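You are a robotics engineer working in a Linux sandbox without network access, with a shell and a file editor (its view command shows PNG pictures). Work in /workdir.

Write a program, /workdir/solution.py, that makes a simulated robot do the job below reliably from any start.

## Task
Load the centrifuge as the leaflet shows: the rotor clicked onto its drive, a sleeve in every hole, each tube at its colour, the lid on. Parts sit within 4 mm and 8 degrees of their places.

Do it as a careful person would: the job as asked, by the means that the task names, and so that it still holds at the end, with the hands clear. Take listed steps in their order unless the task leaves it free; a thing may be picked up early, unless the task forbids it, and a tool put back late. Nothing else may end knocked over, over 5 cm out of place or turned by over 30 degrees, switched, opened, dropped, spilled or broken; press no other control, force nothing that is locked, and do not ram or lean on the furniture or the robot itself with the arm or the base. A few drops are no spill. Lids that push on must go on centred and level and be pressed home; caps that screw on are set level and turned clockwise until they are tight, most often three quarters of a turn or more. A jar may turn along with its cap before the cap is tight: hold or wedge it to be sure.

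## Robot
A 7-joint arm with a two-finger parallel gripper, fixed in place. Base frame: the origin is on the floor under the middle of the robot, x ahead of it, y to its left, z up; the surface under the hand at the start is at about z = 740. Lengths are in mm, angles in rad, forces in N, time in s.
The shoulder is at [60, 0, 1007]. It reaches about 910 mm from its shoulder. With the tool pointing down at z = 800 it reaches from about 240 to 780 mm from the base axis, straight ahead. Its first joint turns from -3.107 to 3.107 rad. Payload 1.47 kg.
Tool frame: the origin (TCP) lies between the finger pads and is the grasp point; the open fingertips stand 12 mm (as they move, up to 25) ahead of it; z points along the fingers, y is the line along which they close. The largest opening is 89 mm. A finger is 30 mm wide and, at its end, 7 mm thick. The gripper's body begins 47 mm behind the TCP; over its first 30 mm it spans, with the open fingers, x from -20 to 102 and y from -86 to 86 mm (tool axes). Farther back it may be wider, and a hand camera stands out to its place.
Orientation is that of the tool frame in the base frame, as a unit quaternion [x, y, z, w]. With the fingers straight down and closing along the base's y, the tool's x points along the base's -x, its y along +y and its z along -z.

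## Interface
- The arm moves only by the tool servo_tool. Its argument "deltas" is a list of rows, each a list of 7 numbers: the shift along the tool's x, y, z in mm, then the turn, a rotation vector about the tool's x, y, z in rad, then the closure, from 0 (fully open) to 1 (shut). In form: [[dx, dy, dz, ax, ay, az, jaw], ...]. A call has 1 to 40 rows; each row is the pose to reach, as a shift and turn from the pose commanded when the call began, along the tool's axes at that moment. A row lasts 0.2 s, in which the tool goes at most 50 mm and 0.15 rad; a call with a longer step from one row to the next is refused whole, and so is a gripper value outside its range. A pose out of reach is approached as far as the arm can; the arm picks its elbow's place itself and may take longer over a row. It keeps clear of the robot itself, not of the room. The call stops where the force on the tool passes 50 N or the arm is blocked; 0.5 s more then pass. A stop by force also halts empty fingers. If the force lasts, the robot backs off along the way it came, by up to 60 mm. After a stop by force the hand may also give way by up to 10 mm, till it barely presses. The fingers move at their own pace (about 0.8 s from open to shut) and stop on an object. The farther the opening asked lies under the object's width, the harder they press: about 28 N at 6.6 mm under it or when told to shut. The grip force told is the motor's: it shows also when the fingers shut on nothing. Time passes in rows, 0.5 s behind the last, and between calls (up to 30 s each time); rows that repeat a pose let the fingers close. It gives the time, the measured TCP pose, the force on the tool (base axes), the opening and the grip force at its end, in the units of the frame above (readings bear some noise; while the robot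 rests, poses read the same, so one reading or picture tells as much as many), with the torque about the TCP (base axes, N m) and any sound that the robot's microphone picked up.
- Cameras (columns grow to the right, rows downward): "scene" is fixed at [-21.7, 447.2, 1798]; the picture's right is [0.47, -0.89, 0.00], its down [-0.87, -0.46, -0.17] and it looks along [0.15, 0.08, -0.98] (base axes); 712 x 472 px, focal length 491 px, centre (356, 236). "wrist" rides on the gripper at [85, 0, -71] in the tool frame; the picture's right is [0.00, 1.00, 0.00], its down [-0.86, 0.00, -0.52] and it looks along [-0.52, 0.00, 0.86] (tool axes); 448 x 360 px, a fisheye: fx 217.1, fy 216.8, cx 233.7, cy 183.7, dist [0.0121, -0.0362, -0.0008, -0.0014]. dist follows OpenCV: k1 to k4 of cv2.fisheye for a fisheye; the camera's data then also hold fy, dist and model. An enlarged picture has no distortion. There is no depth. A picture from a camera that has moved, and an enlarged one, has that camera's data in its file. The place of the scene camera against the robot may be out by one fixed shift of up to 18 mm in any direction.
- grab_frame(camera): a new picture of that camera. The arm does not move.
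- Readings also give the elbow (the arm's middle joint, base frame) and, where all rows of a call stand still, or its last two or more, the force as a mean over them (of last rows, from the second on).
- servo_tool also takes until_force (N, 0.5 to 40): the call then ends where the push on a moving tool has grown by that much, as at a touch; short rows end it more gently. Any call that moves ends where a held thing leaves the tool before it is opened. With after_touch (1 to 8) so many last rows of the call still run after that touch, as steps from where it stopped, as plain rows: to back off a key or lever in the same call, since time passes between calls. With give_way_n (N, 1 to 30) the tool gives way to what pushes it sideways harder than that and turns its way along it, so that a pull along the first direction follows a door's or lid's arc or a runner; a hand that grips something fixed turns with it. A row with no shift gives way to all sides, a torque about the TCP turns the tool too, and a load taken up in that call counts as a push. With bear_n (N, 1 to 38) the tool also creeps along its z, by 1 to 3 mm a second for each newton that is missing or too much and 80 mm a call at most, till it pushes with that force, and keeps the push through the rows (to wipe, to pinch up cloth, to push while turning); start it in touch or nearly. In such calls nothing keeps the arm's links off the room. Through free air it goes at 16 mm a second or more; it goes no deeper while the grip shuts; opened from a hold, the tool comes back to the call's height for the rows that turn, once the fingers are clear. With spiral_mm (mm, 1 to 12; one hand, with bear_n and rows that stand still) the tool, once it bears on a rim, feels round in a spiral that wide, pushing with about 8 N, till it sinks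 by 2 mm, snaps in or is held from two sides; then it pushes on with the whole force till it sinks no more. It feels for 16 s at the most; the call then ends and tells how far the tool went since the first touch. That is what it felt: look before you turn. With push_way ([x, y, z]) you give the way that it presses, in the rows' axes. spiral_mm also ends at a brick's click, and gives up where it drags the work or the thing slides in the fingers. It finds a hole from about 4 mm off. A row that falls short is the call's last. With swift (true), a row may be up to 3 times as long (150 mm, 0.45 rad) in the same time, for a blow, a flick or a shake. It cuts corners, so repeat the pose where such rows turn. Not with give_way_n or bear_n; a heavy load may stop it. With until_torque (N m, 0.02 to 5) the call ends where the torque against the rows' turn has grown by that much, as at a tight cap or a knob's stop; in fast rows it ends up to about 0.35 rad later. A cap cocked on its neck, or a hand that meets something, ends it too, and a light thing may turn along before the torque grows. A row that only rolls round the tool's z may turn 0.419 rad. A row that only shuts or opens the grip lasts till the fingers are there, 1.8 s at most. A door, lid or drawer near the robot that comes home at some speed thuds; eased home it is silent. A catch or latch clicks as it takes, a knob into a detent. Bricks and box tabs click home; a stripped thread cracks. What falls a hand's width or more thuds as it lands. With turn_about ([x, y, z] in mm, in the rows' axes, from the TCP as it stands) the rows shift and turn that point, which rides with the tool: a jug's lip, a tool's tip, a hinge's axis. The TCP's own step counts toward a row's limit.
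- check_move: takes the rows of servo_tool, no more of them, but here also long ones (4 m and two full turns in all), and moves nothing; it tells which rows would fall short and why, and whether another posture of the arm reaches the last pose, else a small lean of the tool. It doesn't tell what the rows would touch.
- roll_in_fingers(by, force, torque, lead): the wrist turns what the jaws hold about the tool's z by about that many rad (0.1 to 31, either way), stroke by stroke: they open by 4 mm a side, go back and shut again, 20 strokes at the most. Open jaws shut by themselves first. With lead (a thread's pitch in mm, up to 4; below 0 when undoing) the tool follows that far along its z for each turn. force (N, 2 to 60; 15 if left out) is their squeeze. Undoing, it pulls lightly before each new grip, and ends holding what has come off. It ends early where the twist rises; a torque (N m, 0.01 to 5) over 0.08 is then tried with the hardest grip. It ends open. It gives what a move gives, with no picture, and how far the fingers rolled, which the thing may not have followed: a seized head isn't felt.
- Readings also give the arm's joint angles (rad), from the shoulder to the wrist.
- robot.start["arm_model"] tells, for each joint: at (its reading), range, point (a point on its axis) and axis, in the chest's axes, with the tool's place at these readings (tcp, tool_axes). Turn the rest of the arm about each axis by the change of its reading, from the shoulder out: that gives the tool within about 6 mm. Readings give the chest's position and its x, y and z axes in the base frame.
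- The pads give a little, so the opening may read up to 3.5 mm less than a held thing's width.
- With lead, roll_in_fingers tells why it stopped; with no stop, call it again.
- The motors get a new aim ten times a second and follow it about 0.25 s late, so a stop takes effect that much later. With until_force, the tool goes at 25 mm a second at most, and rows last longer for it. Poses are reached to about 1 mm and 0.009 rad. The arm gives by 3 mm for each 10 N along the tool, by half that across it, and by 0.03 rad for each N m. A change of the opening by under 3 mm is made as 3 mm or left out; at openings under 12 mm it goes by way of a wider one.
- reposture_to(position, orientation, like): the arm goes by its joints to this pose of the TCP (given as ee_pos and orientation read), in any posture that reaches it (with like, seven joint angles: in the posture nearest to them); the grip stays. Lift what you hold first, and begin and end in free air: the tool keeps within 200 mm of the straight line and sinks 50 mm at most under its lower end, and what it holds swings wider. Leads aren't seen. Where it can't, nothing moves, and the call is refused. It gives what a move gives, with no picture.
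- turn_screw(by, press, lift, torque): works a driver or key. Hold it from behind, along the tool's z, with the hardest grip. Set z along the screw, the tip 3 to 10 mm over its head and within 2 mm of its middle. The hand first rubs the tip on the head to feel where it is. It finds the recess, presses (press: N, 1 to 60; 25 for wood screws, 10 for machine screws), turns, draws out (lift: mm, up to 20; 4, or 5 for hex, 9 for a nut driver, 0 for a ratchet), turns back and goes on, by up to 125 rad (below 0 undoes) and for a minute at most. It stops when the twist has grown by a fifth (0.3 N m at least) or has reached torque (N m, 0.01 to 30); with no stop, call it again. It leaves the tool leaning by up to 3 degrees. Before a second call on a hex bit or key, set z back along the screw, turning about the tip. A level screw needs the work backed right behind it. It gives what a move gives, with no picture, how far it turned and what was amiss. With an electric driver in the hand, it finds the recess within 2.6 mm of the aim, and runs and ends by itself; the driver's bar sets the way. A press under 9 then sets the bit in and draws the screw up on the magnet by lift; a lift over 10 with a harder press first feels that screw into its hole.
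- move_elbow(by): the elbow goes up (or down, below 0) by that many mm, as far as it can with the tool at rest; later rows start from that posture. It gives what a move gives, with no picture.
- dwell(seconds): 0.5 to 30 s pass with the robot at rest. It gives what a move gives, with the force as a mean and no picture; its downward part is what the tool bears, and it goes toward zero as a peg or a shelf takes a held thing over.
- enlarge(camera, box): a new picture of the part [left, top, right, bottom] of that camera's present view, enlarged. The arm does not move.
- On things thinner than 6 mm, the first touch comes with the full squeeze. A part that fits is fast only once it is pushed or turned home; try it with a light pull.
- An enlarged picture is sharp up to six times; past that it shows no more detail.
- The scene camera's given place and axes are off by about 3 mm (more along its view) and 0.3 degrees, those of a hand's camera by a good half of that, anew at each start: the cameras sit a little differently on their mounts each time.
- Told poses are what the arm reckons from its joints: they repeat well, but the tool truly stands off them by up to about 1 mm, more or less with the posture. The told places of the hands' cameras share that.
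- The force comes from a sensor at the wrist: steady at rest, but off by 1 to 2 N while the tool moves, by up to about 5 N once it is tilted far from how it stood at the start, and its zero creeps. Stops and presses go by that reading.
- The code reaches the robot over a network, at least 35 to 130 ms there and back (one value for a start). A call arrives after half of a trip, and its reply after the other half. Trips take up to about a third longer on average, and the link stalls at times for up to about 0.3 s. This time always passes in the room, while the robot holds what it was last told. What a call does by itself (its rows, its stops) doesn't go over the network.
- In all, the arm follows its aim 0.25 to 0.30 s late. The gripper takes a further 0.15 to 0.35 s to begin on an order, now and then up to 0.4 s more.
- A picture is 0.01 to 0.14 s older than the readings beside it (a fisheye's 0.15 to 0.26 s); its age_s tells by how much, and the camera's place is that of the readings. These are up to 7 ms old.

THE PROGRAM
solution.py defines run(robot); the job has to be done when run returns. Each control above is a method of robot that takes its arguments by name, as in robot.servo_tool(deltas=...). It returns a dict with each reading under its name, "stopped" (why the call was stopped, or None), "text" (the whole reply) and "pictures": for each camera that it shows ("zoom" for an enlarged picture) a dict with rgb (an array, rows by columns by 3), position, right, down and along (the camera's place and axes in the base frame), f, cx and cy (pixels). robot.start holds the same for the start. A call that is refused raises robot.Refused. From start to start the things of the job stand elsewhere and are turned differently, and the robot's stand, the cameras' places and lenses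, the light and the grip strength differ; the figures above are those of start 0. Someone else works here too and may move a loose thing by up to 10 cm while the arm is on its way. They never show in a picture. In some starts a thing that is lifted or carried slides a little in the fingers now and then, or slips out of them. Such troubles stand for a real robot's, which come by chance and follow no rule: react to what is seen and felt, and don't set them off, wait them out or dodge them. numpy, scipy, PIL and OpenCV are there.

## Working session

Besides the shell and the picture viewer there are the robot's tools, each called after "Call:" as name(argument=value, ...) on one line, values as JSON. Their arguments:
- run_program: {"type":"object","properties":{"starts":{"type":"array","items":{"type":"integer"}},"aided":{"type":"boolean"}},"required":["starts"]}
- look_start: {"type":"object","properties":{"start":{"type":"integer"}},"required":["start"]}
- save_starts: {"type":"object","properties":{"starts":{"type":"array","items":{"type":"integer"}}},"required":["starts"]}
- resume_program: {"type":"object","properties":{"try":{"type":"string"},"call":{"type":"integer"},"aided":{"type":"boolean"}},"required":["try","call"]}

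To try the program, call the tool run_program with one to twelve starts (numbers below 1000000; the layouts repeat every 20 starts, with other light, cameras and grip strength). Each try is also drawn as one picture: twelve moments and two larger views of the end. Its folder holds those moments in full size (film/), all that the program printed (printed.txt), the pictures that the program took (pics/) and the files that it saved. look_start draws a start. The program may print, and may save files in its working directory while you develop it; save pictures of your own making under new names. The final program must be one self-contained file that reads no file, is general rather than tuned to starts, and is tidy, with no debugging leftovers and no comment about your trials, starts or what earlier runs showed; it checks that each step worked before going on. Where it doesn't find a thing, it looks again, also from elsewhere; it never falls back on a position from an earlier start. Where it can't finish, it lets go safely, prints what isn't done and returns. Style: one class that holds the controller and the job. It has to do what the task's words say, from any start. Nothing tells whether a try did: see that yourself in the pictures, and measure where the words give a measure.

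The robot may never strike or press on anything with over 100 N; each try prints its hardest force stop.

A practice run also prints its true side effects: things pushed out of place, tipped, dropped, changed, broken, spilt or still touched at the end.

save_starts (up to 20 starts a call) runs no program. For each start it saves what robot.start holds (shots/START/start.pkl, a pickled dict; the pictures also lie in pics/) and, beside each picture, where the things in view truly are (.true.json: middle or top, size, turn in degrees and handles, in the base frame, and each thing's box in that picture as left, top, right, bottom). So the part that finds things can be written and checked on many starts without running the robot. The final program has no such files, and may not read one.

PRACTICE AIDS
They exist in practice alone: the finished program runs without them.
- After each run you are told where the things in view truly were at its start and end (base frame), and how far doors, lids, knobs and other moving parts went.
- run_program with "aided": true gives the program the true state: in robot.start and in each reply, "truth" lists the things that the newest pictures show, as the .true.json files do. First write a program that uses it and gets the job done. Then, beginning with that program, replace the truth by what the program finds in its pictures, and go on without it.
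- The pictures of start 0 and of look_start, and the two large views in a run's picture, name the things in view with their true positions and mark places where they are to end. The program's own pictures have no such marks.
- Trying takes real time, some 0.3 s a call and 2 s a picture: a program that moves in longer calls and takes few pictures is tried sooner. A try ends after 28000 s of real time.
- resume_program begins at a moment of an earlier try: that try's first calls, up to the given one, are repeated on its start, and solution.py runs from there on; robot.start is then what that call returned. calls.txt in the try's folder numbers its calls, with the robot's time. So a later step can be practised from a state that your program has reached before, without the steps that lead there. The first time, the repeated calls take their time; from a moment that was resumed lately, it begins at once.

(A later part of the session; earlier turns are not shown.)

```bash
            for part in sorted(parts, key=lambda part: -part["support"]):
                merit, grip, position, axes = self.plan_grasp(part, goal)
                if merit > 0:
                    return part, grip, position, axes
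        raise LookupError(f"no {NAMES[kind]} was found within reach")

    def pick_up(self, kind, goal):
        part, grip, position, axes = self.choose(kind, goal)
        self.loose = [other for other in self.loose if other is not part]
        diameter = 2 * SHAPES[kind]["head"]
        self.rise()
        self.set_opening(diameter + 14.0)
        self.travel(position + HOVER * UP, axes)
        seen = self.look_closely(part)
        if seen is None:
            self.look_over(part["top"])
            raise RuntimeError("it is not where it was")
        position = position + seen["top"] - part["top"]
        if apart(seen["top"], part["top"]) > 1.5:
            self.glide(position + 0.7 * HOVER * UP)
        if self.move(position, step=12.0, until_force=4.0)["stopped"]:
            self.glide(position + HOVER * UP)
            self.set_opening(FULL_OPENING)
            self.look_over(part["top"])
            raise RuntimeError("the fingers touched something on the way down")
        self.set_opening(0.0)
        if abs(self.width - diameter + 0.5) > 3.0:
            self.set_opening(diameter + 14.0)
            self.look_over(part["top"])
            raise RuntimeError("the fingers did not get it")
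        self.origin, self.held = seen, self.in_tool(seen, self.position, self.axes)
        self.held["top"][1] = 0.0
        self.move(self.aim[0] + 35.0 * UP, step=12.0)
        self.rise()

    def let_go(self, way):
        """Open the fingers a little and draw them back along the way they came."""
        opening, self.held = 2 * SHAPES[self.held["kind"]]["head"] + 7.0, None
        self.set_opening(opening)
        self.move(self.aim[0] - 45.0 * way, step=15.0)

    def put_back(self):
        """Stand the held thing where it was taken from."""
        spins = SPINS
        _, position, axes = self.best_pose(self.held, self.origin, spins, -UP, self.width + 7.0)
        self.travel(position + 45.0 * UP, axes)
        self.move(position - 3.0 * UP, step=5.0, until_force=4.0)
        self.let_go(-UP)
        self.look_over(self.origin["top"])

    # ------------------------------------------------------------ putting things in

    def line_up(self, goal_of, lead, half_width):
        """Bring the held thing in line with its goal, lead mm short of it, by sight.

        goal_of(view) gives the goal, from a new picture where there is one. Returns the tool's pose at the goal.
        """
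        goal = goal_of(None)
        merit, _, axes = self.plan_placing(self.held, goal)
        if merit < 0:
            raise RuntimeError("the hand has no room to put it in")
        for look in range(4):
            spin = np.arctan2(*(goal["axes"].T @ axes @ self.held["axes"])[1::-1, 0])
            if self.held["kind"] == "rotor":
                spin = np.pi * round(spin / np.pi)
            (position,), (axes,) = tool_poses(self.held, goal, [spin])
            short = position - lead * goal["axes"][:, 2]
            if look == 0:
                self.travel(short, axes)
            else:
                held = self.in_base(self.held)
                foot = sunk_by(held, SHAPES[held["kind"]]["length"])["top"]
                off = max(np.linalg.norm(across(end - goal["top"], goal["axes"][:, 2])) for end in (held["top"], foot))
                self.glide(short, axes)
                if off < 3.0:
                    break
            view = self.look(middle_of(self.in_base(self.held)), half_width)
            self.measure_held(view)
            goal = goal_of(view)
        return position, goal["axes"][:, 2]

    def seat_in(self, kind, index):
        """Where a sleeve or tube sits in a hole of the rotor."""
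        shape = SHAPES[kind]
        hole = thing(kind, *hole_frame(self.rotor["top"], self.rotor["axes"], index),
                     sunk=shape["length"] - shape["seat"] + shape["mouth"])
        return sunk_by(hole, -shape["seat"])

    def put_in_rod(self, index):
        kind = self.held["kind"]
        shape, rotor = SHAPES[kind], self.rotor

        def seat(view):
            goal = self.seat_in(kind, index)
            if view is None:
                return goal
            seen = fit(masked(view, self.rods_in_view()), rotor, [1.0, 1.0, 0.5, 0, 0, 0.01], 4.0)
            if seen["support"] < 0.5:
                return goal
            return dict(goal, top=goal["top"] + hole_frame(seen["top"], seen["axes"], index)[0]
                        - hole_frame(rotor["top"], rotor["axes"], index)[0])

        depth = shape["length"] - shape["seat"] + shape["mouth"]
        for _ in range(3):
            position, way = self.line_up(seat, depth + LEAD_IN, 85.0)
            self.move(position - self.free_fall(self.held) * way, step=5.0, until_force=6.0)
            if (position - self.position) @ way < depth - 20.0:
                break
            self.glide(position - (depth + LEAD_IN) * way)
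        else:
            raise RuntimeError("it would not go into its hole")
        self.let_go(way)
        goal = self.seat_in(kind, index)
        view = self.look(goal["top"], 60.0)
        seen = search(view, goal, lattice(span(2, 1), span(2, 1), np.arange(-20, 3), [0], [0], [0]), 2.0, goal["axes"])
        seen = fit(view, seen, [1, 1, 3, 0.01, 0.01, 0], 5.0, goal["axes"])
        if seen["support"] < 0.45 or np.linalg.norm(seen["top"] - goal["top"]) > 4.0:
            raise RuntimeError("it is not seen in its hole")
        self.loaded.append(goal)

    def bowl_goal(self, kind, view=None):
        """Where the rotor or the lid sits; by the rim in a picture, if one is given."""
        top = at_height(self.bowl["top"], SHAPES[kind]["seat"])
        if view is not None:
            hidden = [hull_of(cylinder, 3.0) for cylinder in cylinders(self.in_base(self.held))]
            rim = fit(masked(view, hidden), self.bowl, [1.0, 1.0, 0.3, 0, 0, 0], 4.0)
            top = at_height(rim["top"], top[2]) if rim["support"] > 0.6 else top
        return thing(kind, top, self.key["axes"])

    def put_in_rotor(self):
        for _ in range(3):
            position, way = self.line_up(lambda view: self.bowl_goal("rotor", view), 20.0 + LEAD_IN, 125.0)
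            self.move(position + 6.0 * way, step=4.0, until_force=5.0)
            if self.position[2] < position[2] + 4.0:
                break
            self.glide(position - 42.0 * way)
        else:
            raise RuntimeError("it would not go onto the drive")
        for force in (30.0, 37.0):
            if "snap" in self.move(self.aim[0] + 18.0 * way, step=2.0, until_force=force)["text"]:
                break
        self.move(self.aim[0] - 8.0 * way, step=2.0, until_force=6.0)
        if self.position[2] > position[2] + 4.0:
            raise RuntimeError("it came off the drive again")
        self.let_go(way)
        self.measure_rotor()

    def measure_rotor(self):
        rotor = self.bowl_goal("rotor")
        for spin in (0.0, 1.2, -1.2):
            if self.go_over(rotor["top"], 200.0, spin + span(0.3, 0.3)):
                view = self.look(rotor["top"], 90.0)
                seen = search(view, rotor, lattice(span(2, 2), span(2, 2), [0], [0], [0], span(0.52, 0.03)), 1.5)
                seen = fit(view, seen, [2, 2, 3, 0, 0, 0.05])
                if seen["support"] > 0.6 and abs(seen["top"][2] - rotor["top"][2]) < 4.0:
                    self.rotor = dict(rotor, axes=seen["axes"], colours=ring_colours(view, seen))
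                    return
        raise RuntimeError("it is not seen on its drive")

    def put_on_lid(self):
        for _ in range(3):
            position, way = self.line_up(lambda view: self.bowl_goal("lid"), 7.0 + LEAD_IN, 125.0)
            self.move(position + 10.0 * way, step=3.0, until_force=18.0)
            if self.position[2] < position[2] + 2.5:
                break
            self.glide(position - 30.0 * way)
        else:
            raise RuntimeError("it would not go onto the bowl")
        self.let_go(way)

    # ------------------------------------------------------------ the job

    def load(self, kind, index=None):
        """One step of the leaflet, tried until it has worked."""
        for _ in range(8):
            try:
                if self.held is None:
                    self.pick_up(kind, self.seat_in(kind, index) if kind in RODS else self.bowl_goal(kind))
                if kind in RODS:
                    return self.put_in_rod(index)
                return self.put_in_rotor() if kind == "rotor" else self.put_on_lid()
            except RuntimeError as trouble:
                last = trouble
                self.trouble(trouble)
        raise RuntimeError(f"the {NAMES[kind]}: {last}")

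    def trouble(self, trouble):
        pass

    def do_job(self):
        steps = ["the rotor", "the sleeves"] + [f"the {colour} tubes" for colour in COLOURS] + ["the lid"]
        try:
            self.find_bowl()
            self.measure_bowl()
            self.measure_key()
            self.survey()
            self.load("rotor")
            steps.pop(0)
            for kind in RODS:
                for index, colour in enumerate(self.rotor["colours"]):
                    if kind in ("sleeve", colour):
                        self.load(kind, index)
                steps.pop(0)
            self.load("lid")
        except (RuntimeError, LookupError, self.robot.Refused) as trouble:
            print(f"Not done: {', '.join(steps)}; {trouble}.")
        finally:
            self.stand_clear()

    def stand_clear(self):
        if self.held is not None:
            self.put_back()
        self.move(at_height(self.aim[0], max(self.position[2], SHAPES["lid"]["seat"] + 80.0)))


def run(robot):
    CentrifugeLoader(robot).do_job()
E
python3 - <<'E'
s=open('/workdir/src/30_robot.py').read()
s=s.replace('''self.width < 2 * SHAPES[self.held["kind"]]["body"] * 0 + 2 * SHAPES''','''self.width < 2 * SHAPES''')
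s=s.replace('''    def look(self, point, half_width, hidden=()):
        """An enlarged wrist picture of so many mm round a point; hidden lists things in the way."""''','''    def look(self, point, half_width):
        """An enlarged wrist picture of so many mm round a point."""''')
s=s.replace('''        hulls = [self.position + hull @ self.axes.T for hull in hand_hulls(self.width)]
        return develop(picture, hulls + list(hidden))''','''        return masked(develop(picture), [self.position + hull @ self.axes.T for hull in hand_hulls(self.width)])''')
open('/workdir/src/30_robot.py','w').write(s)
s=open('/workdir/src/20_vision.py').read()
s=s.replace('''def develop(picture, hidden=()):
    """Add to a picture the maps that the finders use; hidden lists convex things in the way."""''','''def develop(picture):
    """Add to a picture the maps that the finders use."""''')
s=s.replace('''                grey=white.mean() / 255)
    free = np.zeros(hue.shape, np.uint8)
    free[3:-3, 3:-3] = 1
    for corners in hidden:
        cv2.fillConvexPoly(free, cv2.convexHull(project(view, corners).astype(np.int32)), 0)
    view["free"] = free.astype(np.float32)
    return view
''','''                grey=white.mean() / 255, free=np.pad(np.ones_like(hue)[3:-3, 3:-3], 3))
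    return view


def masked(view, hulls):
    """The view without what lies behind these convex things."""
    free = view["free"].copy()
    for corners in hulls:
        cv2.fillConvexPoly(free, cv2.convexHull(project(view, corners).astype(np.int32)), 0)
    return dict(view, free=free)
''')
open('/workdir/src/20_vision.py','w').write(s)
s=open('/workdir/src/10_head.py').read()
s=s.replace('''HUES =''','''NAMES = dict(rotor="rotor", sleeve="sleeve", lid="lid", **{colour: colour + " tube" for colour in COLOURS})
HUES =''')
open('/workdir/src/10_head.py','w').write(s)
E
cat > src/dev_wrap.py <<'E'


# ================================================================ development only
import pickle as _pickle, time as _time, traceback as _tb, inspect as _inspect
np.set_printoptions(suppress=True, precision=1, linewidth=220)
_log = open("log.txt", "w")
_records = []
_state = dict(depth=0, call=0, truth=[], t=0.0)
def log(*a): print("  " * _state["depth"], *a, file=_log, flush=True)
def _fmt(v):
    if isinstance(v, dict) and "kind" in v:
        a = v["axes"]
        s = f"<{v['kind']} {v['top']} ax{np.round(a[:,2]*100).astype(int)}"
        if v["kind"] in ("rotor", "key"): s += f" yaw{np.degrees(bearing(a[:,0])):.1f}"
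        if "support" in v: s += f" s={v['support']:.2f}"
        return s + ">"
    if isinstance(v, dict) and "rgb" in v: return f"pic{v.get('no')}"
    if isinstance(v, dict) and "text" in v: return "reply"
    if isinstance(v, (tuple, list)): return "(" + ", ".join(_fmt(x) for x in v) + ")"
    if isinstance(v, np.ndarray): return f"z{np.round(v[:,2]*100).astype(int)}x{np.degrees(bearing(v[:,0])):.0f}" if v.shape == (3, 3) else (str(v) if v.size < 8 else f"arr{v.shape}")
    if isinstance(v, (float, np.floating)): return f"{v:.2f}"
    if callable(v): return "fn"
    return str(v)
class _Proxy:
    def __init__(s, robot): s._r = robot; s.start = robot.start; s.Refused = robot.Refused
    def __getattr__(s, name):
        def call(**kw):
            _state["call"] += 1
            try: rep = getattr(s._r, name)(**kw)
            except s._r.Refused as e:
                log(f"#{_state['call']} {name} REFUSED {e}"); raise
            if "truth" in rep: _state["truth"] = rep["truth"]
            _state["t"] = rep.get("t", 0)
            for p in rep.get("pictures", {}).values(): p["no"] = _state["call"]
            heard = [l for l in rep["text"].split("\n") if "heard" in l]
            if name not in ("dwell", "enlarge") or heard or rep.get("stopped"):
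                extra = ""
                if name == "reposture_to": extra = f" q{np.round(np.array(rep['joint angles'])*100).astype(int)} dq{np.abs(np.array(rep['joint angles'])-kw['like']).max():.2f}"
                log(f"#{_state['call']} {name[:5]} t={rep['t']} p={rep['ee_pos']} F={rep['ft_force']} w={rep['grip_width']}", {k: v for k, v in kw.items() if k in ("until_force", "bear_n")} or "", (rep["stopped"] or "")[:70], *heard, extra)
            return rep
        return call
def _slim(v):
    if isinstance(v, dict) and "rgb" in v:
        d = {k: v[k] for k in ("position", "right", "down", "along", "f", "cx", "cy", "no") if k in v}
        d["freebits"] = np.packbits(v["free"] > 0.5); d["shape"] = v["free"].shape
        return d
    return v if not callable(v) else None
def _trace(owner, name, record=False):
    fn = owner[name] if isinstance(owner, dict) else getattr(owner, name)
    skip = 0 if isinstance(owner, dict) else 1
    def wrapped(*a, **k):
        quiet = _state.get("quiet")
        if quiet: return fn(*a, **k)
        if record: _state["quiet"] = True
        else: log(f"{name}({', '.join(_fmt(x) for x in a[skip:])})")
        _state["depth"] += 1; t0 = _time.process_time()
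        try: out = fn(*a, **k)
        finally: _state["depth"] -= 1; _state["quiet"] = False
        if record:
            log(f"{name}({', '.join(_fmt(x) for x in a[skip:skip+2])}) -> {_fmt(out)} [{_time.process_time()-t0:.1f}s]")
            if not skip: _records.append((name, [_slim(x) for x in a], k, out, _state["truth"]))
        elif out is not None: log(f" -> {_fmt(out)}")
        return out
    if isinstance(owner, dict): owner[name] = wrapped
    else: setattr(owner, name, wrapped)
for _n in ("fit", "find_round", "find_standing", "find_lying", "has_its_top"):
    if _n in globals(): _trace(globals(), _n, True)
for _n in ("plan_grasp", "plan_placing"): _trace(CentrifugeLoader, _n, True)
for _n in ("load", "pick_up", "put_back", "put_in_rod", "put_in_rotor", "put_on_lid", "survey", "look_over", "measure_bowl", "measure_key", "measure_rotor", "find_bowl", "look_closely", "measure_held", "press_home", "recover", "set_down"):
    if hasattr(CentrifugeLoader, _n): _trace(CentrifugeLoader, _n)
_init = RuntimeError
class RuntimeError(_init):
    def __init__(s, *a):
        log("!!!!!! TROUBLE", *a); super().__init__(*a)
_survey = CentrifugeLoader.survey
def _survey2(self, *a, **k):
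    out = _survey(self, *a, **k)
    log("LOOSE", len(self.loose), "camera_error", self.camera_error, "bowl", _fmt(self.bowl))
    for p in self.loose: log("   ", _fmt(p))
    return out
CentrifugeLoader.survey = _survey2
def run(robot):
    job = CentrifugeLoader(_Proxy(robot))
    try: DEV_MAIN(job) if "DEV_MAIN" in globals() else job.do_job()
    except Exception:
        log(_tb.format_exc()); print(_tb.format_exc()[-600:])
    finally:
        log("END t", _state["t"], "calls", _state["call"])
        _pickle.dump(_records, open("records.pkl", "wb"))
E
cat > build.sh <<'E'
#!/bin/bash
# build.sh dev [extra.py] | final
cd /workdir
if [ "$1" = final ]; then cat src/10_head.py src/20_vision.py src/30_robot.py > solution.py
else cat src/10_head.py src/20_vision.py src/30_robot.py src/dev_wrap.py $2 > solution.py; fi
python3 -m py_compile solution.py && wc -l solution.py
E
chmod +x build.sh; ./build.sh dev
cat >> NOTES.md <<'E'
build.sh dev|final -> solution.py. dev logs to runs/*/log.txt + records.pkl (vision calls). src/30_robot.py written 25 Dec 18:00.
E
```

```text
1173 solution.py
```

Call:
run_program(starts=[13], aided=true)

```text
start 13: the program ran to its end; ended at 321 s after 281 calls; force stops 0; side effects: none; picture: runs/010_start13/film.png
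truly, at the start (base frame, mm): tube sleeve middle [304.0, -34.0, 771.0], turned -177.0 degrees; red sample tube middle [535.0, -146.0, 785.0], turned -91.0 degrees; tube sleeve middle [391.0, -143.0, 775.0], turned -91.0 degrees; yellow sample tube middle [487.0, -99.0, 785.0], turned -91.0 degrees; tube sleeve middle [259.0, -97.0, 771.0], turned 15.0 degrees; blue sample tube middle [486.0, -191.0, 785.0], turned -91.0 degrees; tube sleeve middle [439.0, -98.0, 775.0], turned -91.0 degrees; red sample tube middle [487.0, -145.0, 785.0], turned -91.0 degrees; tube sleeve middle [439.0, -144.0, 775.0], turned -91.0 degrees; yellow sample tube middle [534.0, -192.0, 785.0], turned -91.0 degrees; tube sleeve middle [438.0, -190.0, 775.0], turned -91.0 degrees; blue sample tube middle [535.0, -100.0, 785.0], turned -91.0 degrees; centrifuge lid middle [575.0, 291.0, 777.0], turned -90.0 degrees; centrifuge rotor middle [352.0, 294.0, 761.0], turned -100.0 degrees; bench centrifuge middle [445.0, 75.0, 796.0], turned -90.0 degrees; centrifuge tube rack middle [463.0, -145.0, 755.0], turned -91.0 degrees
truly, at the end (base frame, mm): tube sleeve middle [304.0, -34.0, 771.0], turned -177.0 degrees; red sample tube middle [535.0, -146.0, 785.0], turned -91.0 degrees; tube sleeve middle [391.0, -143.0, 775.0], turned -91.0 degrees; yellow sample tube middle [488.0, -99.0, 785.0], turned -91.0 degrees; tube sleeve middle [259.0, -97.0, 771.0], turned 15.0 degrees; blue sample tube middle [486.0, -191.0, 785.0], turned -91.0 degrees; tube sleeve middle [432.0, -105.0, 782.0], turned -51.0 degrees; red sample tube middle [487.0, -145.0, 785.0], turned -91.0 degrees; tube sleeve middle [445.0, 18.0, 831.0], turned -101.0 degrees; yellow sample tube middle [534.0, -192.0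, 785.0], turned -91.0 degrees; tube sleeve middle [438.0, -190.0, 775.0], turned -91.0 degrees; blue sample tube middle [536.0, -100.0, 785.0], turned -91.0 degrees; centrifuge lid middle [575.0, 291.0, 777.0], turned -90.0 degrees; centrifuge rotor middle [445.0, 75.0, 836.0], turned -90.0 degrees; centrifuge tube rack middle [463.0, -145.0, 755.0], turned -91.0 degrees; bench centrifuge middle [445.0, 75.0, 796.0], turned -90.0 degrees
Not done: the sleeves, the red tubes, the yellow tubes, the blue tubes, the lid; the sleeve: it would not go into its hole.
```

```bash
cd /workdir; cut -c1-230 runs/010_start13/log.txt | head -215
```

```text
 find_bowl()
   #1 repos t=2.1 p=[540.5, 65.7, 1092.8] F=[0.0, -0.7, 0.0] w=88.7    q[   9   21    0  139    8  174 -273] dq0.01
   find_round(pic3, bowl) -> <bowl [446.1  75.5 851.7] ax[   0    0 -100] s=1.00> [0.0s]
 measure_bowl()
   #4 repos t=10.2 p=[480.7, 134.5, 994.6] F=[-0.2, -0.3, -0.3] w=88.7    q[ 43   2  -6 192 -13 137 252] dq0.06
   fit(pic6, <bowl [444.1  73.5 851.7] ax[   0    0 -100] s=1.00>) -> <bowl [444.8  73.8 852.5] ax[   0    0 -100] s=1.00> [0.0s]
   #7 repos t=17.9 p=[500.8, 34.0, 994.6] F=[-0.4, -0.3, -0.1] w=88.7    q[  16    2  -15  192   13  137 -252] dq0.15
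   fit(pic9, <bowl [446.1  75.5 851.7] ax[   0    0 -100] s=1.00>) -> <bowl [446.8  75.2 852.6] ax[   0    0 -100] s=0.99> [0.0s]
   #10 repos t=22.4 p=[385.4, 43.2, 994.5] F=[-0.7, 0.8, 0.4] w=88.7    q[  8 -68   0 260  10 102 -45] dq0.00
   fit(pic12, <bowl [448.1  73.5 851.7] ax[   0    0 -100] s=1.00>) -> <bowl [448.3  72.5 853. ] ax[   0    0 -100] s=1.00> [0.0s]
 measure_key()
   #13 repos t=24.8 p=[386.5, 41.5, 945.2] F=[-0.8, 0.9, 0.4] w=88.7    q[  9 -62  -1 272  10  86 -46] dq0.01
   fit(pic15, <key [446.6  74.1 833. ] ax[   0    0 -100] yaw-91.7>) -> <key [446.5  73.9 836. ] ax[   0    0 -100] yaw-90.2 s=1.00> [0.0s]
 survey()
   look_over([672.6 116.5 852. ])
     #16 repos t=28.3 p=[620.9, 71.9, 1092.6] F=[-0.7, 0.6, 0.2] w=88.7    q[ 12  16  -4 153  14 128 -66] dq0.04
     find_standing(pic18, (sleeve, red, yellow, blue)) -> (<sleeve [391.1 266.2 804.4] ax[   0    0 -100] s=0.53>) [0.4s]
     find_round(pic18, lid) -> <lid [578.5 289.7 813.2] ax[   0    0 -100] s=0.80> [0.1s]
     find_round(pic18, rotor) -> None [0.9s]
   look_over([522.4 290.7 852. ])
     #19 repos t=32.5 p=[464.5, 254.6, 1093.1] F=[-0.8, 0.6, 0.3] w=88.7    q[ 56 -18   0 193   0 118   0] dq0.01
     find_standing(pic21, (sleeve, red, yellow, blue)) -> () [0.4s]
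     find_round(pic21, lid) -> <lid [578.7 290.1 817.2] ax[   0    0 -100] s=0.94> [0.1s]
     find_round(pic21, rotor) -> None [0.9s]
   look_over([296.4 247.8 852. ])
     #22 repos t=36.8 p=[248.9, 198.8, 1092.4] F=[-0.7, 0.6, 0.4] w=88.7    q[ 79 -89   1 244   1 138  -1] dq0.02
     find_standing(pic24, (sleeve, red, yellow, blue)) -> () [0.4s]
     find_round(pic24, lid) -> <lid [578.5 290.2 817.4] ax[   0    0 -100] s=1.00> [0.1s]
     find_round(pic24, rotor) -> <rotor [355.2 293.5 783.7] ax[   0    0 -100] yaw19.7 s=0.99> [0.9s]
   look_over([220.7  30.6 852. ])
     #25 repos t=43.1 p=[265.3, -21.3, 1092.9] F=[-0.2, -0.3, 0.2] w=88.7    q[ -23  -78   -1  230   11  179 -251] dq0.02
     find_standing(pic27, (sleeve, red, yellow, blue)) -> (<sleeve [260.3 -98.1 804. ] ax[   0    0 -100] s=0.92>, <sleeve [305.3 -35.4 804.1] ax[   0    0 -100] s=0.92>) [0.4s]
     find_round(pic27, lid) -> None [0.1s]
     find_round(pic27, rotor) -> None [0.9s]
   look_over([ 370.8 -143.6  852. ])
     #28 repos t=47.4 p=[410.4, -200.0, 1092.8] F=[-0.5, 0.1, 0.4] w=88.7    q[ -55   -8   -2  174    8  168 -275] dq0.02
     find_standing(pic30, (sleeve, red, yellow, blue)) -> (<sleeve [ 440.9 -146.4  804.3] ax[   0    0 -100] s=0.97>, <sleeve [ 441.8 -100.   804.3] ax[   0    0 -100] s=0.94>, <sleeve [ 439.9 -192.8  804.3] ax[   0    0 -100] s=0
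     find_round(pic30, lid) -> None [0.1s]
     find_round(pic30, rotor) -> None [0.9s]
   look_over([ 596.8 -100.6  852. ])
     #31 repos t=52.3 p=[584.5, -167.4, 1093.3] F=[-0.8, 0.0, 0.4] w=88.7    q[ -42   31    3  129   20  159 -178] dq0.03
     find_standing(pic33, (sleeve, red, yellow, blue)) -> (<blue [ 536.4 -102.4  826. ] ax[   0    0 -100] s=0.93>, <red [ 535.  -148.3  826. ] ax[   0    0 -100] s=0.93>, <sleeve [ 439.3 -146.3  804.3] ax[   0    0 -100] s=0.89>,
     find_round(pic33, lid) -> None [0.1s]
     find_round(pic33, rotor) -> None [1.0s]
 LOOSE 14 camera_error [-1.  -1.6  0.5] bowl <bowl [446.6  73.6 852. ] ax[   0    0 -100]>
     <lid [578.5 290.2 817.4] ax[   0    0 -100] s=1.00>
     <rotor [355.2 293.5 783.7] ax[   0    0 -100] yaw19.7 s=0.99>
     <sleeve [ 440.9 -146.4  804.3] ax[   0    0 -100] s=0.97>
     <sleeve [ 441.8 -100.   804.3] ax[   0    0 -100] s=0.94>
     <sleeve [ 439.9 -192.8  804.3] ax[   0    0 -100] s=0.94>
     <blue [ 536.4 -102.4  826. ] ax[   0    0 -100] s=0.93>
     <red [ 535.  -148.3  826. ] ax[   0    0 -100] s=0.93>
     <sleeve [260.3 -98.1 804. ] ax[   0    0 -100] s=0.92>
     <sleeve [305.3 -35.4 804.1] ax[   0    0 -100] s=0.92>
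     <sleeve [ 392.6 -145.6  804.3] ax[   0    0 -100] s=0.91>
     <blue [ 486.8 -193.6  826. ] ax[   0    0 -100] s=0.86>
     <red [ 488.9 -147.4  826. ] ax[   0    0 -100] s=0.85>
     <yellow [ 535.1 -194.5  826. ] ax[   0    0 -100] s=0.82>
     <yellow [ 488.6 -101.5  826. ] ax[   0    0 -100] s=0.73>
 load(rotor)
   pick_up(rotor, <rotor [446.6  73.6 857. ] ax[   0    0 -100] yaw-90.2>)
     plan_grasp(<rotor [355.2 293.5 783.7] ax[   0    0 -100] yaw19.7 s=0.99>, <rotor [446.6  73.6 857. ] ax[   0    0 -100] yaw-90.2>) -> (3.94, <rotor [ 0.  -0.   8.5] ax[  0   0 100] yaw30.0>, [355.2 293.5 792.2], z[   0    0 -
     #34 servo t=57.1 p=[584.1, -167.5, 1093.1] F=[-1.0, 0.2, 0.2] w=44.0   
     #35 repos t=59.9 p=[354.7, 293.6, 911.7] F=[-0.3, 0.0, -0.2] w=44.0    q[ 74 -11   4 233   0  93  -9] dq0.04
     #36 servo t=60.9 p=[355.9, 293.7, 832.2] F=[-0.1, -0.3, 0.0] w=44.0   
     look_closely(<rotor [355.2 293.5 783.7] ax[   0    0 -100] yaw19.7 s=0.99>)
       fit(pic38, <rotor [353.2 293.5 783.7] ax[   0    0 -100] yaw19.7 s=0.99>) -> <rotor [352.8 293.6 783.7] ax[   0    0 -100] yaw19.7 s=0.99> [0.0s]
      -> <rotor [352.8 293.6 783.7] ax[   0    0 -100] yaw-100.3 s=0.99>
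     #39 servo t=63.1 p=[352.5, 293.8, 819.8] F=[-0.6, 0.0, -0.3] w=44.0   
     #40 servo t=64.9 p=[353.0, 294.1, 792.9] F=[-0.3, -0.1, 0.2] w=44.0 {'until_force': 4.0}  
     #41 servo t=66.8 p=[352.1, 293.7, 792.0] F=[-0.3, 0.1, 0.1] w=29.6   
     #42 servo t=68.0 p=[352.1, 293.5, 827.6] F=[-0.4, 0.2, -2.5] w=29.6   
     #43 servo t=69.4 p=[352.9, 293.4, 943.7] F=[-0.3, 0.2, -2.1] w=29.6   
   put_in_rotor()
     plan_placing(<rotor [0.4 0.  8.3] ax[  0   0 100] yaw150.1>, <rotor [446.6  73.6 857. ] ax[   0    0 -100] yaw-90.2>) -> (17.62, [446.4  73.2 865.3], z[   0    0 -100]x60) [0.0s]
     #44 repos t=71.3 p=[446.2, 72.7, 944.2] F=[-0.4, 0.3, -2.1] w=29.6    q[ 19 -23   0 235   0 102 -86] dq0.01
     #45 servo t=72.2 p=[446.7, 73.1, 908.1] F=[-0.3, 0.4, -2.1] w=29.6   
     measure_held(pic47)
       fit(pic47, <rotor [446.4  73.4 899.4] ax[   0    0 -100] yaw-90.1>) -> <rotor [446.4  72.9 899.9] ax[   0    0 -100] yaw-90.0 s=1.00> [0.0s]
       fit(pic47, <rotor [446.4  73.4 899.4] ax[   0    0 -100] yaw-90.1>) -> <rotor [446.4  72.9 899.9] ax[   0    0 -100] yaw-90.0 s=0.99> [0.0s]
      -> True
     fit(pic47, <bowl [446.6  73.6 852. ] ax[   0    0 -100]>) -> <bowl [445.9  73.9 852. ] ax[   0    0 -100] s=0.71> [0.0s]
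     #48 servo t=74.4 p=[445.3, 73.6, 906.8] F=[-0.3, 0.1, -2.0] w=29.6   
     #49 servo t=77.7 p=[445.8, 74.0, 868.5] F=[-0.3, 0.4, -1.9] w=29.6 {'until_force': 5.0} stopped in row 12: the force on the tool changed by as much as was ask 
     #50 servo t=80.1 p=[445.6, 74.1, 867.0] F=[-0.9, 0.6, -2.0] w=29.6 {'until_force': 30.0} stopped in row 9: the force on the tool changed by as much as was aske heard: snap 
     #51 servo t=81.2 p=[445.6, 74.1, 867.0] F=[-0.8, 0.7, -2.9] w=29.6 {'until_force': 6.0} stopped in row 2: the force on the tool changed by as much as was aske 
     #52 servo t=82.9 p=[445.4, 72.9, 866.5] F=[-0.1, 0.3, -0.1] w=37.2   
     #53 servo t=84.4 p=[445.3, 73.5, 911.8] F=[-0.5, 0.3, -0.2] w=37.2   
     measure_rotor()
       #54 repos t=85.7 p=[386.3, 41.3, 969.4] F=[-0.7, 0.7, 0.1] w=37.2    q[  9 -66  -1 266  10  94 -46] dq0.01
       fit(pic56, <rotor [446.6  73.6 857. ] ax[   0    0 -100] yaw-90.2>) -> <rotor [446.5  73.8 859.7] ax[   0    0 -100] yaw-90.1 s=0.99> [0.0s]
 load(sleeve, 0)
   pick_up(sleeve, <sleeve [446.6  28.6 858.9] ax[  0 -42 -91]>)
     plan_grasp(<sleeve [ 440.9 -146.4  804.3] ax[   0    0 -100] s=0.97>, <sleeve [446.6  28.6 858.9] ax[  0 -42 -91]>) -> (2.94, <sleeve [ 2.8  0.  11.6] ax[20  0 98]>, [ 440.9 -146.   816.2], z[  0  20 -98]x-90) [0.3s]
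     #57 servo t=88.6 p=[386.2, 41.4, 969.6] F=[-0.5, 0.9, -0.2] w=40.0   
     #58 repos t=91.1 p=[441.0, -146.3, 911.7] F=[-0.4, -0.2, 0.2] w=40.0    q[-39  -7  -6 228  21 103 101] dq0.06
     #59 servo t=92.1 p=[440.4, -145.6, 856.2] F=[-0.7, 0.2, -0.1] w=40.0   
     look_closely(<sleeve [ 440.9 -146.4  804.3] ax[   0    0 -100] s=0.97>)
       fit(pic61, <sleeve [ 439.9 -144.4  804.3] ax[   0    0 -100] s=0.97>) -> <sleeve [ 439.8 -146.2  806.3] ax[   0    0 -100] s=0.68> [0.0s]
       has_its_top(pic61, <sleeve [ 439.8 -146.2  806.3] ax[   0    0 -100] s=0.68>) -> True [0.0s]
      -> <sleeve [ 439.8 -146.2  806.3] ax[   0    0 -100] s=0.68>
     #62 servo t=95.7 p=[439.5, -145.4, 817.6] F=[-0.6, 0.0, -0.1] w=40.0 {'until_force': 4.0}  
     #63 servo t=97.5 p=[439.4, -145.5, 817.8] F=[-0.8, 0.2, 0.3] w=26.0   
     #64 servo t=98.8 p=[439.4, -145.6, 853.4] F=[-0.6, 0.3, -0.2] w=26.0   
     #65 servo t=100.1 p=[439.2, -145.2, 963.4] F=[-0.6, 0.1, -0.6] w=26.0   
   put_in_rod(0)
     plan_placing(<sleeve [ 3.   0.  11.2] ax[20  0 98]>, <sleeve [446.6  28.6 858.9] ax[  0 -42 -91]>) -> (2.88, [446.5  36.6 874.4], z[  0 -23 -97]x-90) [0.0s]
     #66 repos t=102.0 p=[446.6, 64.5, 963.8] F=[-0.2, 0.0, -0.5] w=26.0    q[ 29 -21   0 227 -25 115 197] dq0.01
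     #67 servo t=103.0 p=[446.5, 64.9, 933.9] F=[-0.5, 0.2, -0.6] w=26.0   
     measure_held(pic69)
       fit(pic69, <sleeve [446.5  59.5 923.9] ax[  0 -42 -91]>) -> <sleeve [447.1  58.7 925.5] ax[  0 -39 -92] s=0.85> [0.0s]
       fit(pic69, <sleeve [446.5  59.5 923.9] ax[  0 -42 -91]>) -> <sleeve [447.1  58.7 925.5] ax[  0 -39 -92] s=0.85> [0.0s]
      -> True
     fit(pic69, <rotor [446.6  73.6 857. ] ax[   0    0 -100] yaw-90.1>) -> <rotor [446.7  74.7 858.5] ax[   0    0 -100] yaw-90.0 s=0.99> [0.0s]
     #70 servo t=105.1 p=[446.6, 66.4, 933.8] F=[-0.1, -0.1, -0.4] w=26.0   
     #71 servo t=108.6 p=[446.3, 38.8, 874.4] F=[0.0, -0.4, 0.0] w=26.0 {'until_force': 6.0}  
     #72 servo t=110.2 p=[446.3, 38.7, 874.4] F=[-0.4, 0.2, -0.6] w=32.8   
     #73 servo t=111.7 p=[445.9, 58.3, 915.6] F=[-0.1, -0.1, -0.5] w=32.8   
     fit(pic75, <sleeve [447.6  28.5 863.3] ax[  0 -42 -91]>) -> <sleeve [447.   28.3 863.9] ax[  0 -42 -91] s=0.80> [0.0s]
     !!!!!! TROUBLE it is not seen in its hole
   pick_up(sleeve, <sleeve [446.6  28.6 858.9] ax[  0 -42 -91]>)
     plan_grasp(<sleeve [ 441.8 -100.   804.3] ax[   0    0 -100] s=0.94>, <sleeve [446.6  28.6 858.9] ax[  0 -42 -91]>) -> (2.94, <sleeve [-2.8 -0.  11.6] ax[-20   0  98]>, [ 441.8 -100.4  816.2], z[  0 -20 -98]x-90) [0.3s]
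     #76 servo t=114.9 p=[445.8, 58.2, 915.6] F=[-0.1, 0.0, -0.6] w=40.0   
     #77 repos t=117.2 p=[442.0, -100.1, 911.9] F=[-0.3, 0.0, -0.6] w=40.0    q[-17 -20   1 244 -26  89 157] dq0.01
     #78 servo t=119.0 p=[442.4, -100.2, 856.7] F=[-0.3, 0.1, -0.4] w=40.0   
     look_closely(<sleeve [ 441.8 -100.   804.3] ax[   0    0 -100] s=0.94>)
       fit(pic80, <sleeve [440.8 -98.  804.3] ax[   0    0 -100] s=0.94>) -> <sleeve [ 441.3 -100.8  809.6] ax[   0    0 -100] s=0.98> [0.0s]
       has_its_top(pic80, <sleeve [ 441.3 -100.8  809.6] ax[   0    0 -100] s=0.98>) -> True [0.0s]
      -> <sleeve [ 441.3 -100.8  809.6] ax[   0    0 -100] s=0.98>
     #81 servo t=122.4 p=[440.6, -101.7, 822.0] F=[-0.1, 0.2, -0.5] w=40.0 {'until_force': 4.0}  
     #82 servo t=124.3 p=[441.5, -100.9, 822.1] F=[-0.3, 0.4, -0.1] w=26.0   
     #83 servo t=125.7 p=[441.7, -101.0, 857.2] F=[-0.6, 0.1, -0.5] w=26.0   
     #84 servo t=127.8 p=[441.5, -101.7, 963.7] F=[-0.4, -0.1, -0.4] w=26.0   
   put_in_rod(0)
     plan_placing(<sleeve [-2.5  0.  12.2] ax[-20   0  98]>, <sleeve [446.6  28.6 858.9] ax[  0 -42 -91]>) -> (2.90, [446.5  35.9 874.7], z[  0 -59 -81]x-90) [0.0s]
     #85 repos t=129.5 p=[447.0, 64.5, 963.6] F=[-0.3, 0.4, -1.2] w=26.0    q[ 43  -5   5 216 -56 139 226] dq0.05
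     #86 servo t=130.3 p=[446.3, 64.4, 934.9] F=[-0.5, 0.1, -1.8] w=26.0   
     measure_held(pic88)
       fit(pic88, <sleeve [446.2  59.1 923.8] ax[ -1 -42 -91]>) -> <sleeve [447.   58.2 924.9] ax[ -1 -43 -90] s=0.70> [0.0s]
       fit(pic88, <sleeve [446.2  59.1 923.8] ax[ -1 -42 -91]>) -> <sleeve [446.6  55.1 925.4] ax[  0 -54 -84] s=0.42> [0.0s]
      -> True
     fit(pic88, <rotor [446.6  73.6 857. ] ax[   0    0 -100] yaw-90.1>) -> <rotor [446.8  75.3 858.1] ax[   0    0 -100] yaw-90.0 s=0.95> [0.0s]
     #89 servo t=132.5 p=[446.5, 67.0, 935.2] F=[-0.3, 0.1, -1.4] w=26.0   
     #90 servo t=133.8 p=[446.1, 64.3, 928.7] F=[-0.6, 0.4, -0.5] w=26.0 {'until_force': 6.0} stopped in row 3: the force on the tool changed by as much as was aske 
     #91 servo t=134.8 p=[445.7, 66.8, 935.6] F=[-0.2, 0.2, -1.3] w=26.0   
     plan_placing(<sleeve [-1.1 -0.8 11.9] ax[-19   0  98]>, <sleeve [446.6  28.6 858.9] ax[  0 -42 -91]>) -> (2.88, [446.4  37.2 874.1], z[ -9 -56 -82]x-126) [0.0s]
     #92 servo t=135.7 p=[445.5, 66.3, 964.3] F=[-0.2, 0.0, -1.3] w=26.0   
     #93 repos t=137.1 p=[446.2, 65.1, 963.7] F=[-0.1, -0.1, -1.4] w=26.0    q[ 40   0   5 209 -49 145 273] dq0.06
     #94 servo t=138.2 p=[446.7, 65.5, 934.2] F=[-0.2, 0.0, -1.0] w=26.0   
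     measure_held(pic96)
       fit(pic96, <sleeve [446.4  59.  923.8] ax[  0 -42 -91]>) -> <sleeve [446.1  59.1 926. ] ax[ -1 -43 -90] s=0.67> [0.0s]
       fit(pic96, <sleeve [446.4  59.  923.8] ax[  0 -42 -91]>) -> <sleeve [444.1  58.5 932.5] ax[ -9 -54 -84] s=0.48> [0.0s]
      -> True
     fit(pic96, <rotor [446.6  73.6 857. ] ax[   0    0 -100] yaw-90.1>) -> <rotor [446.8  75.1 858.3] ax[   0    0 -100] yaw-90.1 s=0.95> [0.0s]
     #97 servo t=140.3 p=[446.7, 66.0, 932.8] F=[-0.3, -0.1, -1.1] w=26.0   
     #98 servo t=141.7 p=[447.6, 65.0, 928.3] F=[-0.4, 0.3, -0.4] w=26.0 {'until_force': 6.0} stopped in row 4: the force on the tool changed by as much as was aske 
     #99 servo t=142.6 p=[445.7, 66.3, 933.5] F=[-0.1, -0.1, -1.6] w=26.0   
     plan_placing(<sleeve [ 0.1 -1.  10. ] ax[-17   0  98]>, <sleeve [446.6  28.6 858.9] ax[  0 -42 -91]>) -> (2.90, [446.6  37.8 873.6], z[ -9 -55 -83]x-125) [0.0s]
     #100 servo t=143.4 p=[445.9, 66.1, 963.9] F=[-0.2, 0.1, -1.6] w=26.0   
     #101 repos t=144.3 p=[447.0, 65.2, 963.9] F=[-0.2, -0.1, -1.5] w=26.0    q[ 39  -1   6 210 -48 143 273] dq0.06
     #102 servo t=145.2 p=[446.6, 65.6, 931.3] F=[-0.7, -0.1, -1.8] w=26.0   
     measure_held(pic104)
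       fit(pic104, <sleeve [446.6  59.5 923.5] ax[  0 -42 -91]>) -> <sleeve [446.7  59.1 924.6] ax[ -1 -44 -90] s=0.58> [0.0s]
       fit(pic104, <sleeve [446.6  59.5 923.5] ax[  0 -42 -91]>) -> <sleeve [444.3  58.6 930.8] ax[-10 -55 -83] s=0.44> [0.0s]
      -> True
     fit(pic104, <rotor [446.6  73.6 857. ] ax[   0    0 -100] yaw-90.1>) -> <rotor [446.6  75.  858.3] ax[   0    0 -100] yaw-90.1 s=0.96> [0.0s]
     #105 servo t=147.4 p=[446.9, 66.2, 932.1] F=[-0.2, -0.3, -1.6] w=26.0   
     #106 servo t=148.6 p=[447.5, 65.0, 928.2] F=[-0.5, -0.1, -0.4] w=26.0 {'until_force': 6.0} stopped in row 3: the force on the tool changed by as much as was aske 
     #107 servo t=149.4 p=[445.6, 66.4, 932.1] F=[-0.2, -0.1, -1.3] w=26.0   
     !!!!!! TROUBLE it would not go into its hole
   put_in_rod(0)
     plan_placing(<sleeve [ 0.8 -1.5  9.4] ax[-15   0  99]>, <sleeve [446.6  28.6 858.9] ax[  0 -42 -91]>) -> (2.90, [446.4  38.2 873.1], z[ -7 -53 -84]x-125) [0.0s]
     #108 servo t=150.5 p=[445.5, 66.7, 964.8] F=[-0.3, 0.0, -1.1] w=26.0   
     #109 repos t=151.4 p=[446.0, 65.3, 963.1] F=[-0.3, -0.1, -1.2] w=26.0    q[ 38  -3   6 212 -47 141 272] dq0.06
     #110 servo t=152.4 p=[446.9, 66.2, 931.0] F=[0.0, -0.1, -0.6] w=26.0   
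     measure_held(pic112)
       fit(pic112, <sleeve [446.8  59.7 923.7] ax[  0 -42 -91]>) -> <sleeve [446.2  59.6 925.4] ax[ -2 -44 -90] s=0.63> [0.0s]
       fit(pic112, <sleeve [446.8  59.7 923.7] ax[  0 -42 -91]>) -> <sleeve [444.4  58.6 931.6] ax[-10 -56 -82] s=0.47> [0.0s]
      -> True
     fit(pic112, <rotor [446.6  73.6 857. ] ax[   0    0 -100] yaw-90.1>) -> <rotor [446.8  75.  858.2] ax[   0    0 -100] yaw-90.1 s=0.98> [0.0s]
     #113 servo t=154.5 p=[447.6, 66.9, 931.0] F=[-0.2, -0.4, -1.1] w=26.0   
     measure_held(pic115)
       fit(pic115, <sleeve [447.2  61.  925.1] ax[  0 -42 -91]>) -> <sleeve [446.4  60.5 927.7] ax[ -3 -46 -89] s=0.54> [0.0s]
       fit(pic115, <sleeve [447.2  61.  925.1] ax[  0 -42 -91]>) -> <sleeve [445.5  60.5 930.7] ax[-13 -60 -79] s=0.40> [0.0s]
      -> True
     fit(pic115, <rotor [446.6  73.6 857. ] ax[   0    0 -100] yaw-90.1>) -> <rotor [446.7  74.9 858.3] ax[   0    0 -100] yaw-90.1 s=0.97> [0.0s]
     #116 servo t=157.1 p=[447.7, 67.4, 928.5] F=[-0.3, 0.1, -1.4] w=26.0   
     measure_held(pic118)
       fit(pic118, <sleeve [446.7  60.8 925.1] ax[  0 -42 -91]>) -> <sleeve [445.7  60.1 928. ] ax[ -2 -46 -89] s=0.49> [0.0s]
       fit(pic118, <sleeve [446.7  60.8 925.1] ax[  0 -42 -91]>) -> <sleeve [445.7  61.  929.1] ax[-14 -61 -78] s=0.37> [0.0s]
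      -> True
     fit(pic118, <rotor [446.6  73.6 857. ] ax[   0    0 -100] yaw-90.1>) -> <rotor [446.6  75.  858.3] ax[   0    0 -100] yaw-90.1 s=0.98> [0.0s]
     #119 servo t=159.4 p=[448.7, 68.3, 926.4] F=[-0.4, 0.3, 0.0] w=26.0   
     measure_held(pic121)
       fit(pic121, <sleeve [446.7  61.1 925.5] ax[  0 -42 -91]>) -> <sleeve [445.6  60.4 928.5] ax[ -4 -47 -88] s=0.48> [0.0s]
       fit(pic121, <sleeve [446.7  61.1 925.5] ax[  0 -42 -91]>) -> <sleeve [444.6  59.3 928.7] ax[-13 -60 -79] s=0.45> [0.0s]
      -> True
     fit(pic121, <rotor [446.6  73.6 857. ] ax[   0    0 -100] yaw-90.1>) -> <rotor [446.5  74.7 858.2] ax[   0    0 -100] yaw-90.1 s=0.96> [0.0s]
     #122 servo t=161.9 p=[448.6, 68.4, 926.0] F=[-0.8, 0.0, -0.3] w=26.0 {'until_force': 6.0} stopped in row 2: the force on the tool changed by as much as was aske 
     #123 servo t=162.7 p=[448.9, 67.0, 927.2] F=[-0.4, 0.1, -1.3] w=26.0   
     plan_placing(<sleeve [ 8.6 -1.5  1.7] ax[  3   1 100]>, <sleeve [446.6  28.6 858.9] ax[  0 -42 -91]>) -> (2.67, [452.1  29.2 875.7], z[  1 -45 -89]x123) [0.0s]
     #124 servo t=163.6 p=[448.7, 67.5, 964.8] F=[0.2, 0.5, -1.1] w=26.0   
     #125 repos t=169.1 p=[452.4, 54.2, 963.6] F=[-0.3, -0.3, -0.8] w=26.0    q[  44  -13   -6  222  -47  127 -152] dq0.06
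     #126 servo t=170.0 p=[453.0, 54.2, 928.3] F=[0.2, -0.1, -1.4] w=26.0   
     measure_held(pic128)
       fit(pic128, <sleeve [447.   59.1 923.5] ax[  0 -42 -91]>) -> <sleeve [447.   58.8 924.8] ax[ -4 -35 -93] s=0.41> [0.0s]
       fit(pic128, <sleeve [447.   59.1 923.5] ax[  0 -42 -91]>) -> <sleeve [445.4  64.1 927.8] ax[-13 -20 -97] s=0.48> [0.0s]
      -> True
     fit(pic128, <rotor [446.6  73.6 857. ] ax[   0    0 -100] yaw-90.1>) -> <rotor [446.3  74.8 858.8] ax[   0    0 -100] yaw-90.1 s=0.94> [0.0s]
     #129 servo t=172.7 p=[454.2, 51.6, 929.3] F=[-0.5, 0.6, -1.4] w=26.0   
     measure_held(pic131)
       fit(pic131, <sleeve [446.8  60.9 925.8] ax[  0 -42 -91]>) -> <sleeve [446.8  59.6 925.1] ax[  4 -50 -87] s=0.19> [0.0s]
       fit(pic131, <sleeve [446.8  60.9 925.8] ax[  0 -42 -91]>) -> <sleeve [448.3  55.9 924.9] ax[ 13 -64 -75] s=0.57> [0.0s]
      -> True
     fit(pic131, <rotor [446.6  73.6 857. ] ax[   0    0 -100] yaw-90.1>) -> <rotor [445.9  75.4 858.6] ax[   0    0 -100] yaw-90.1 s=0.80> [0.0s]
```

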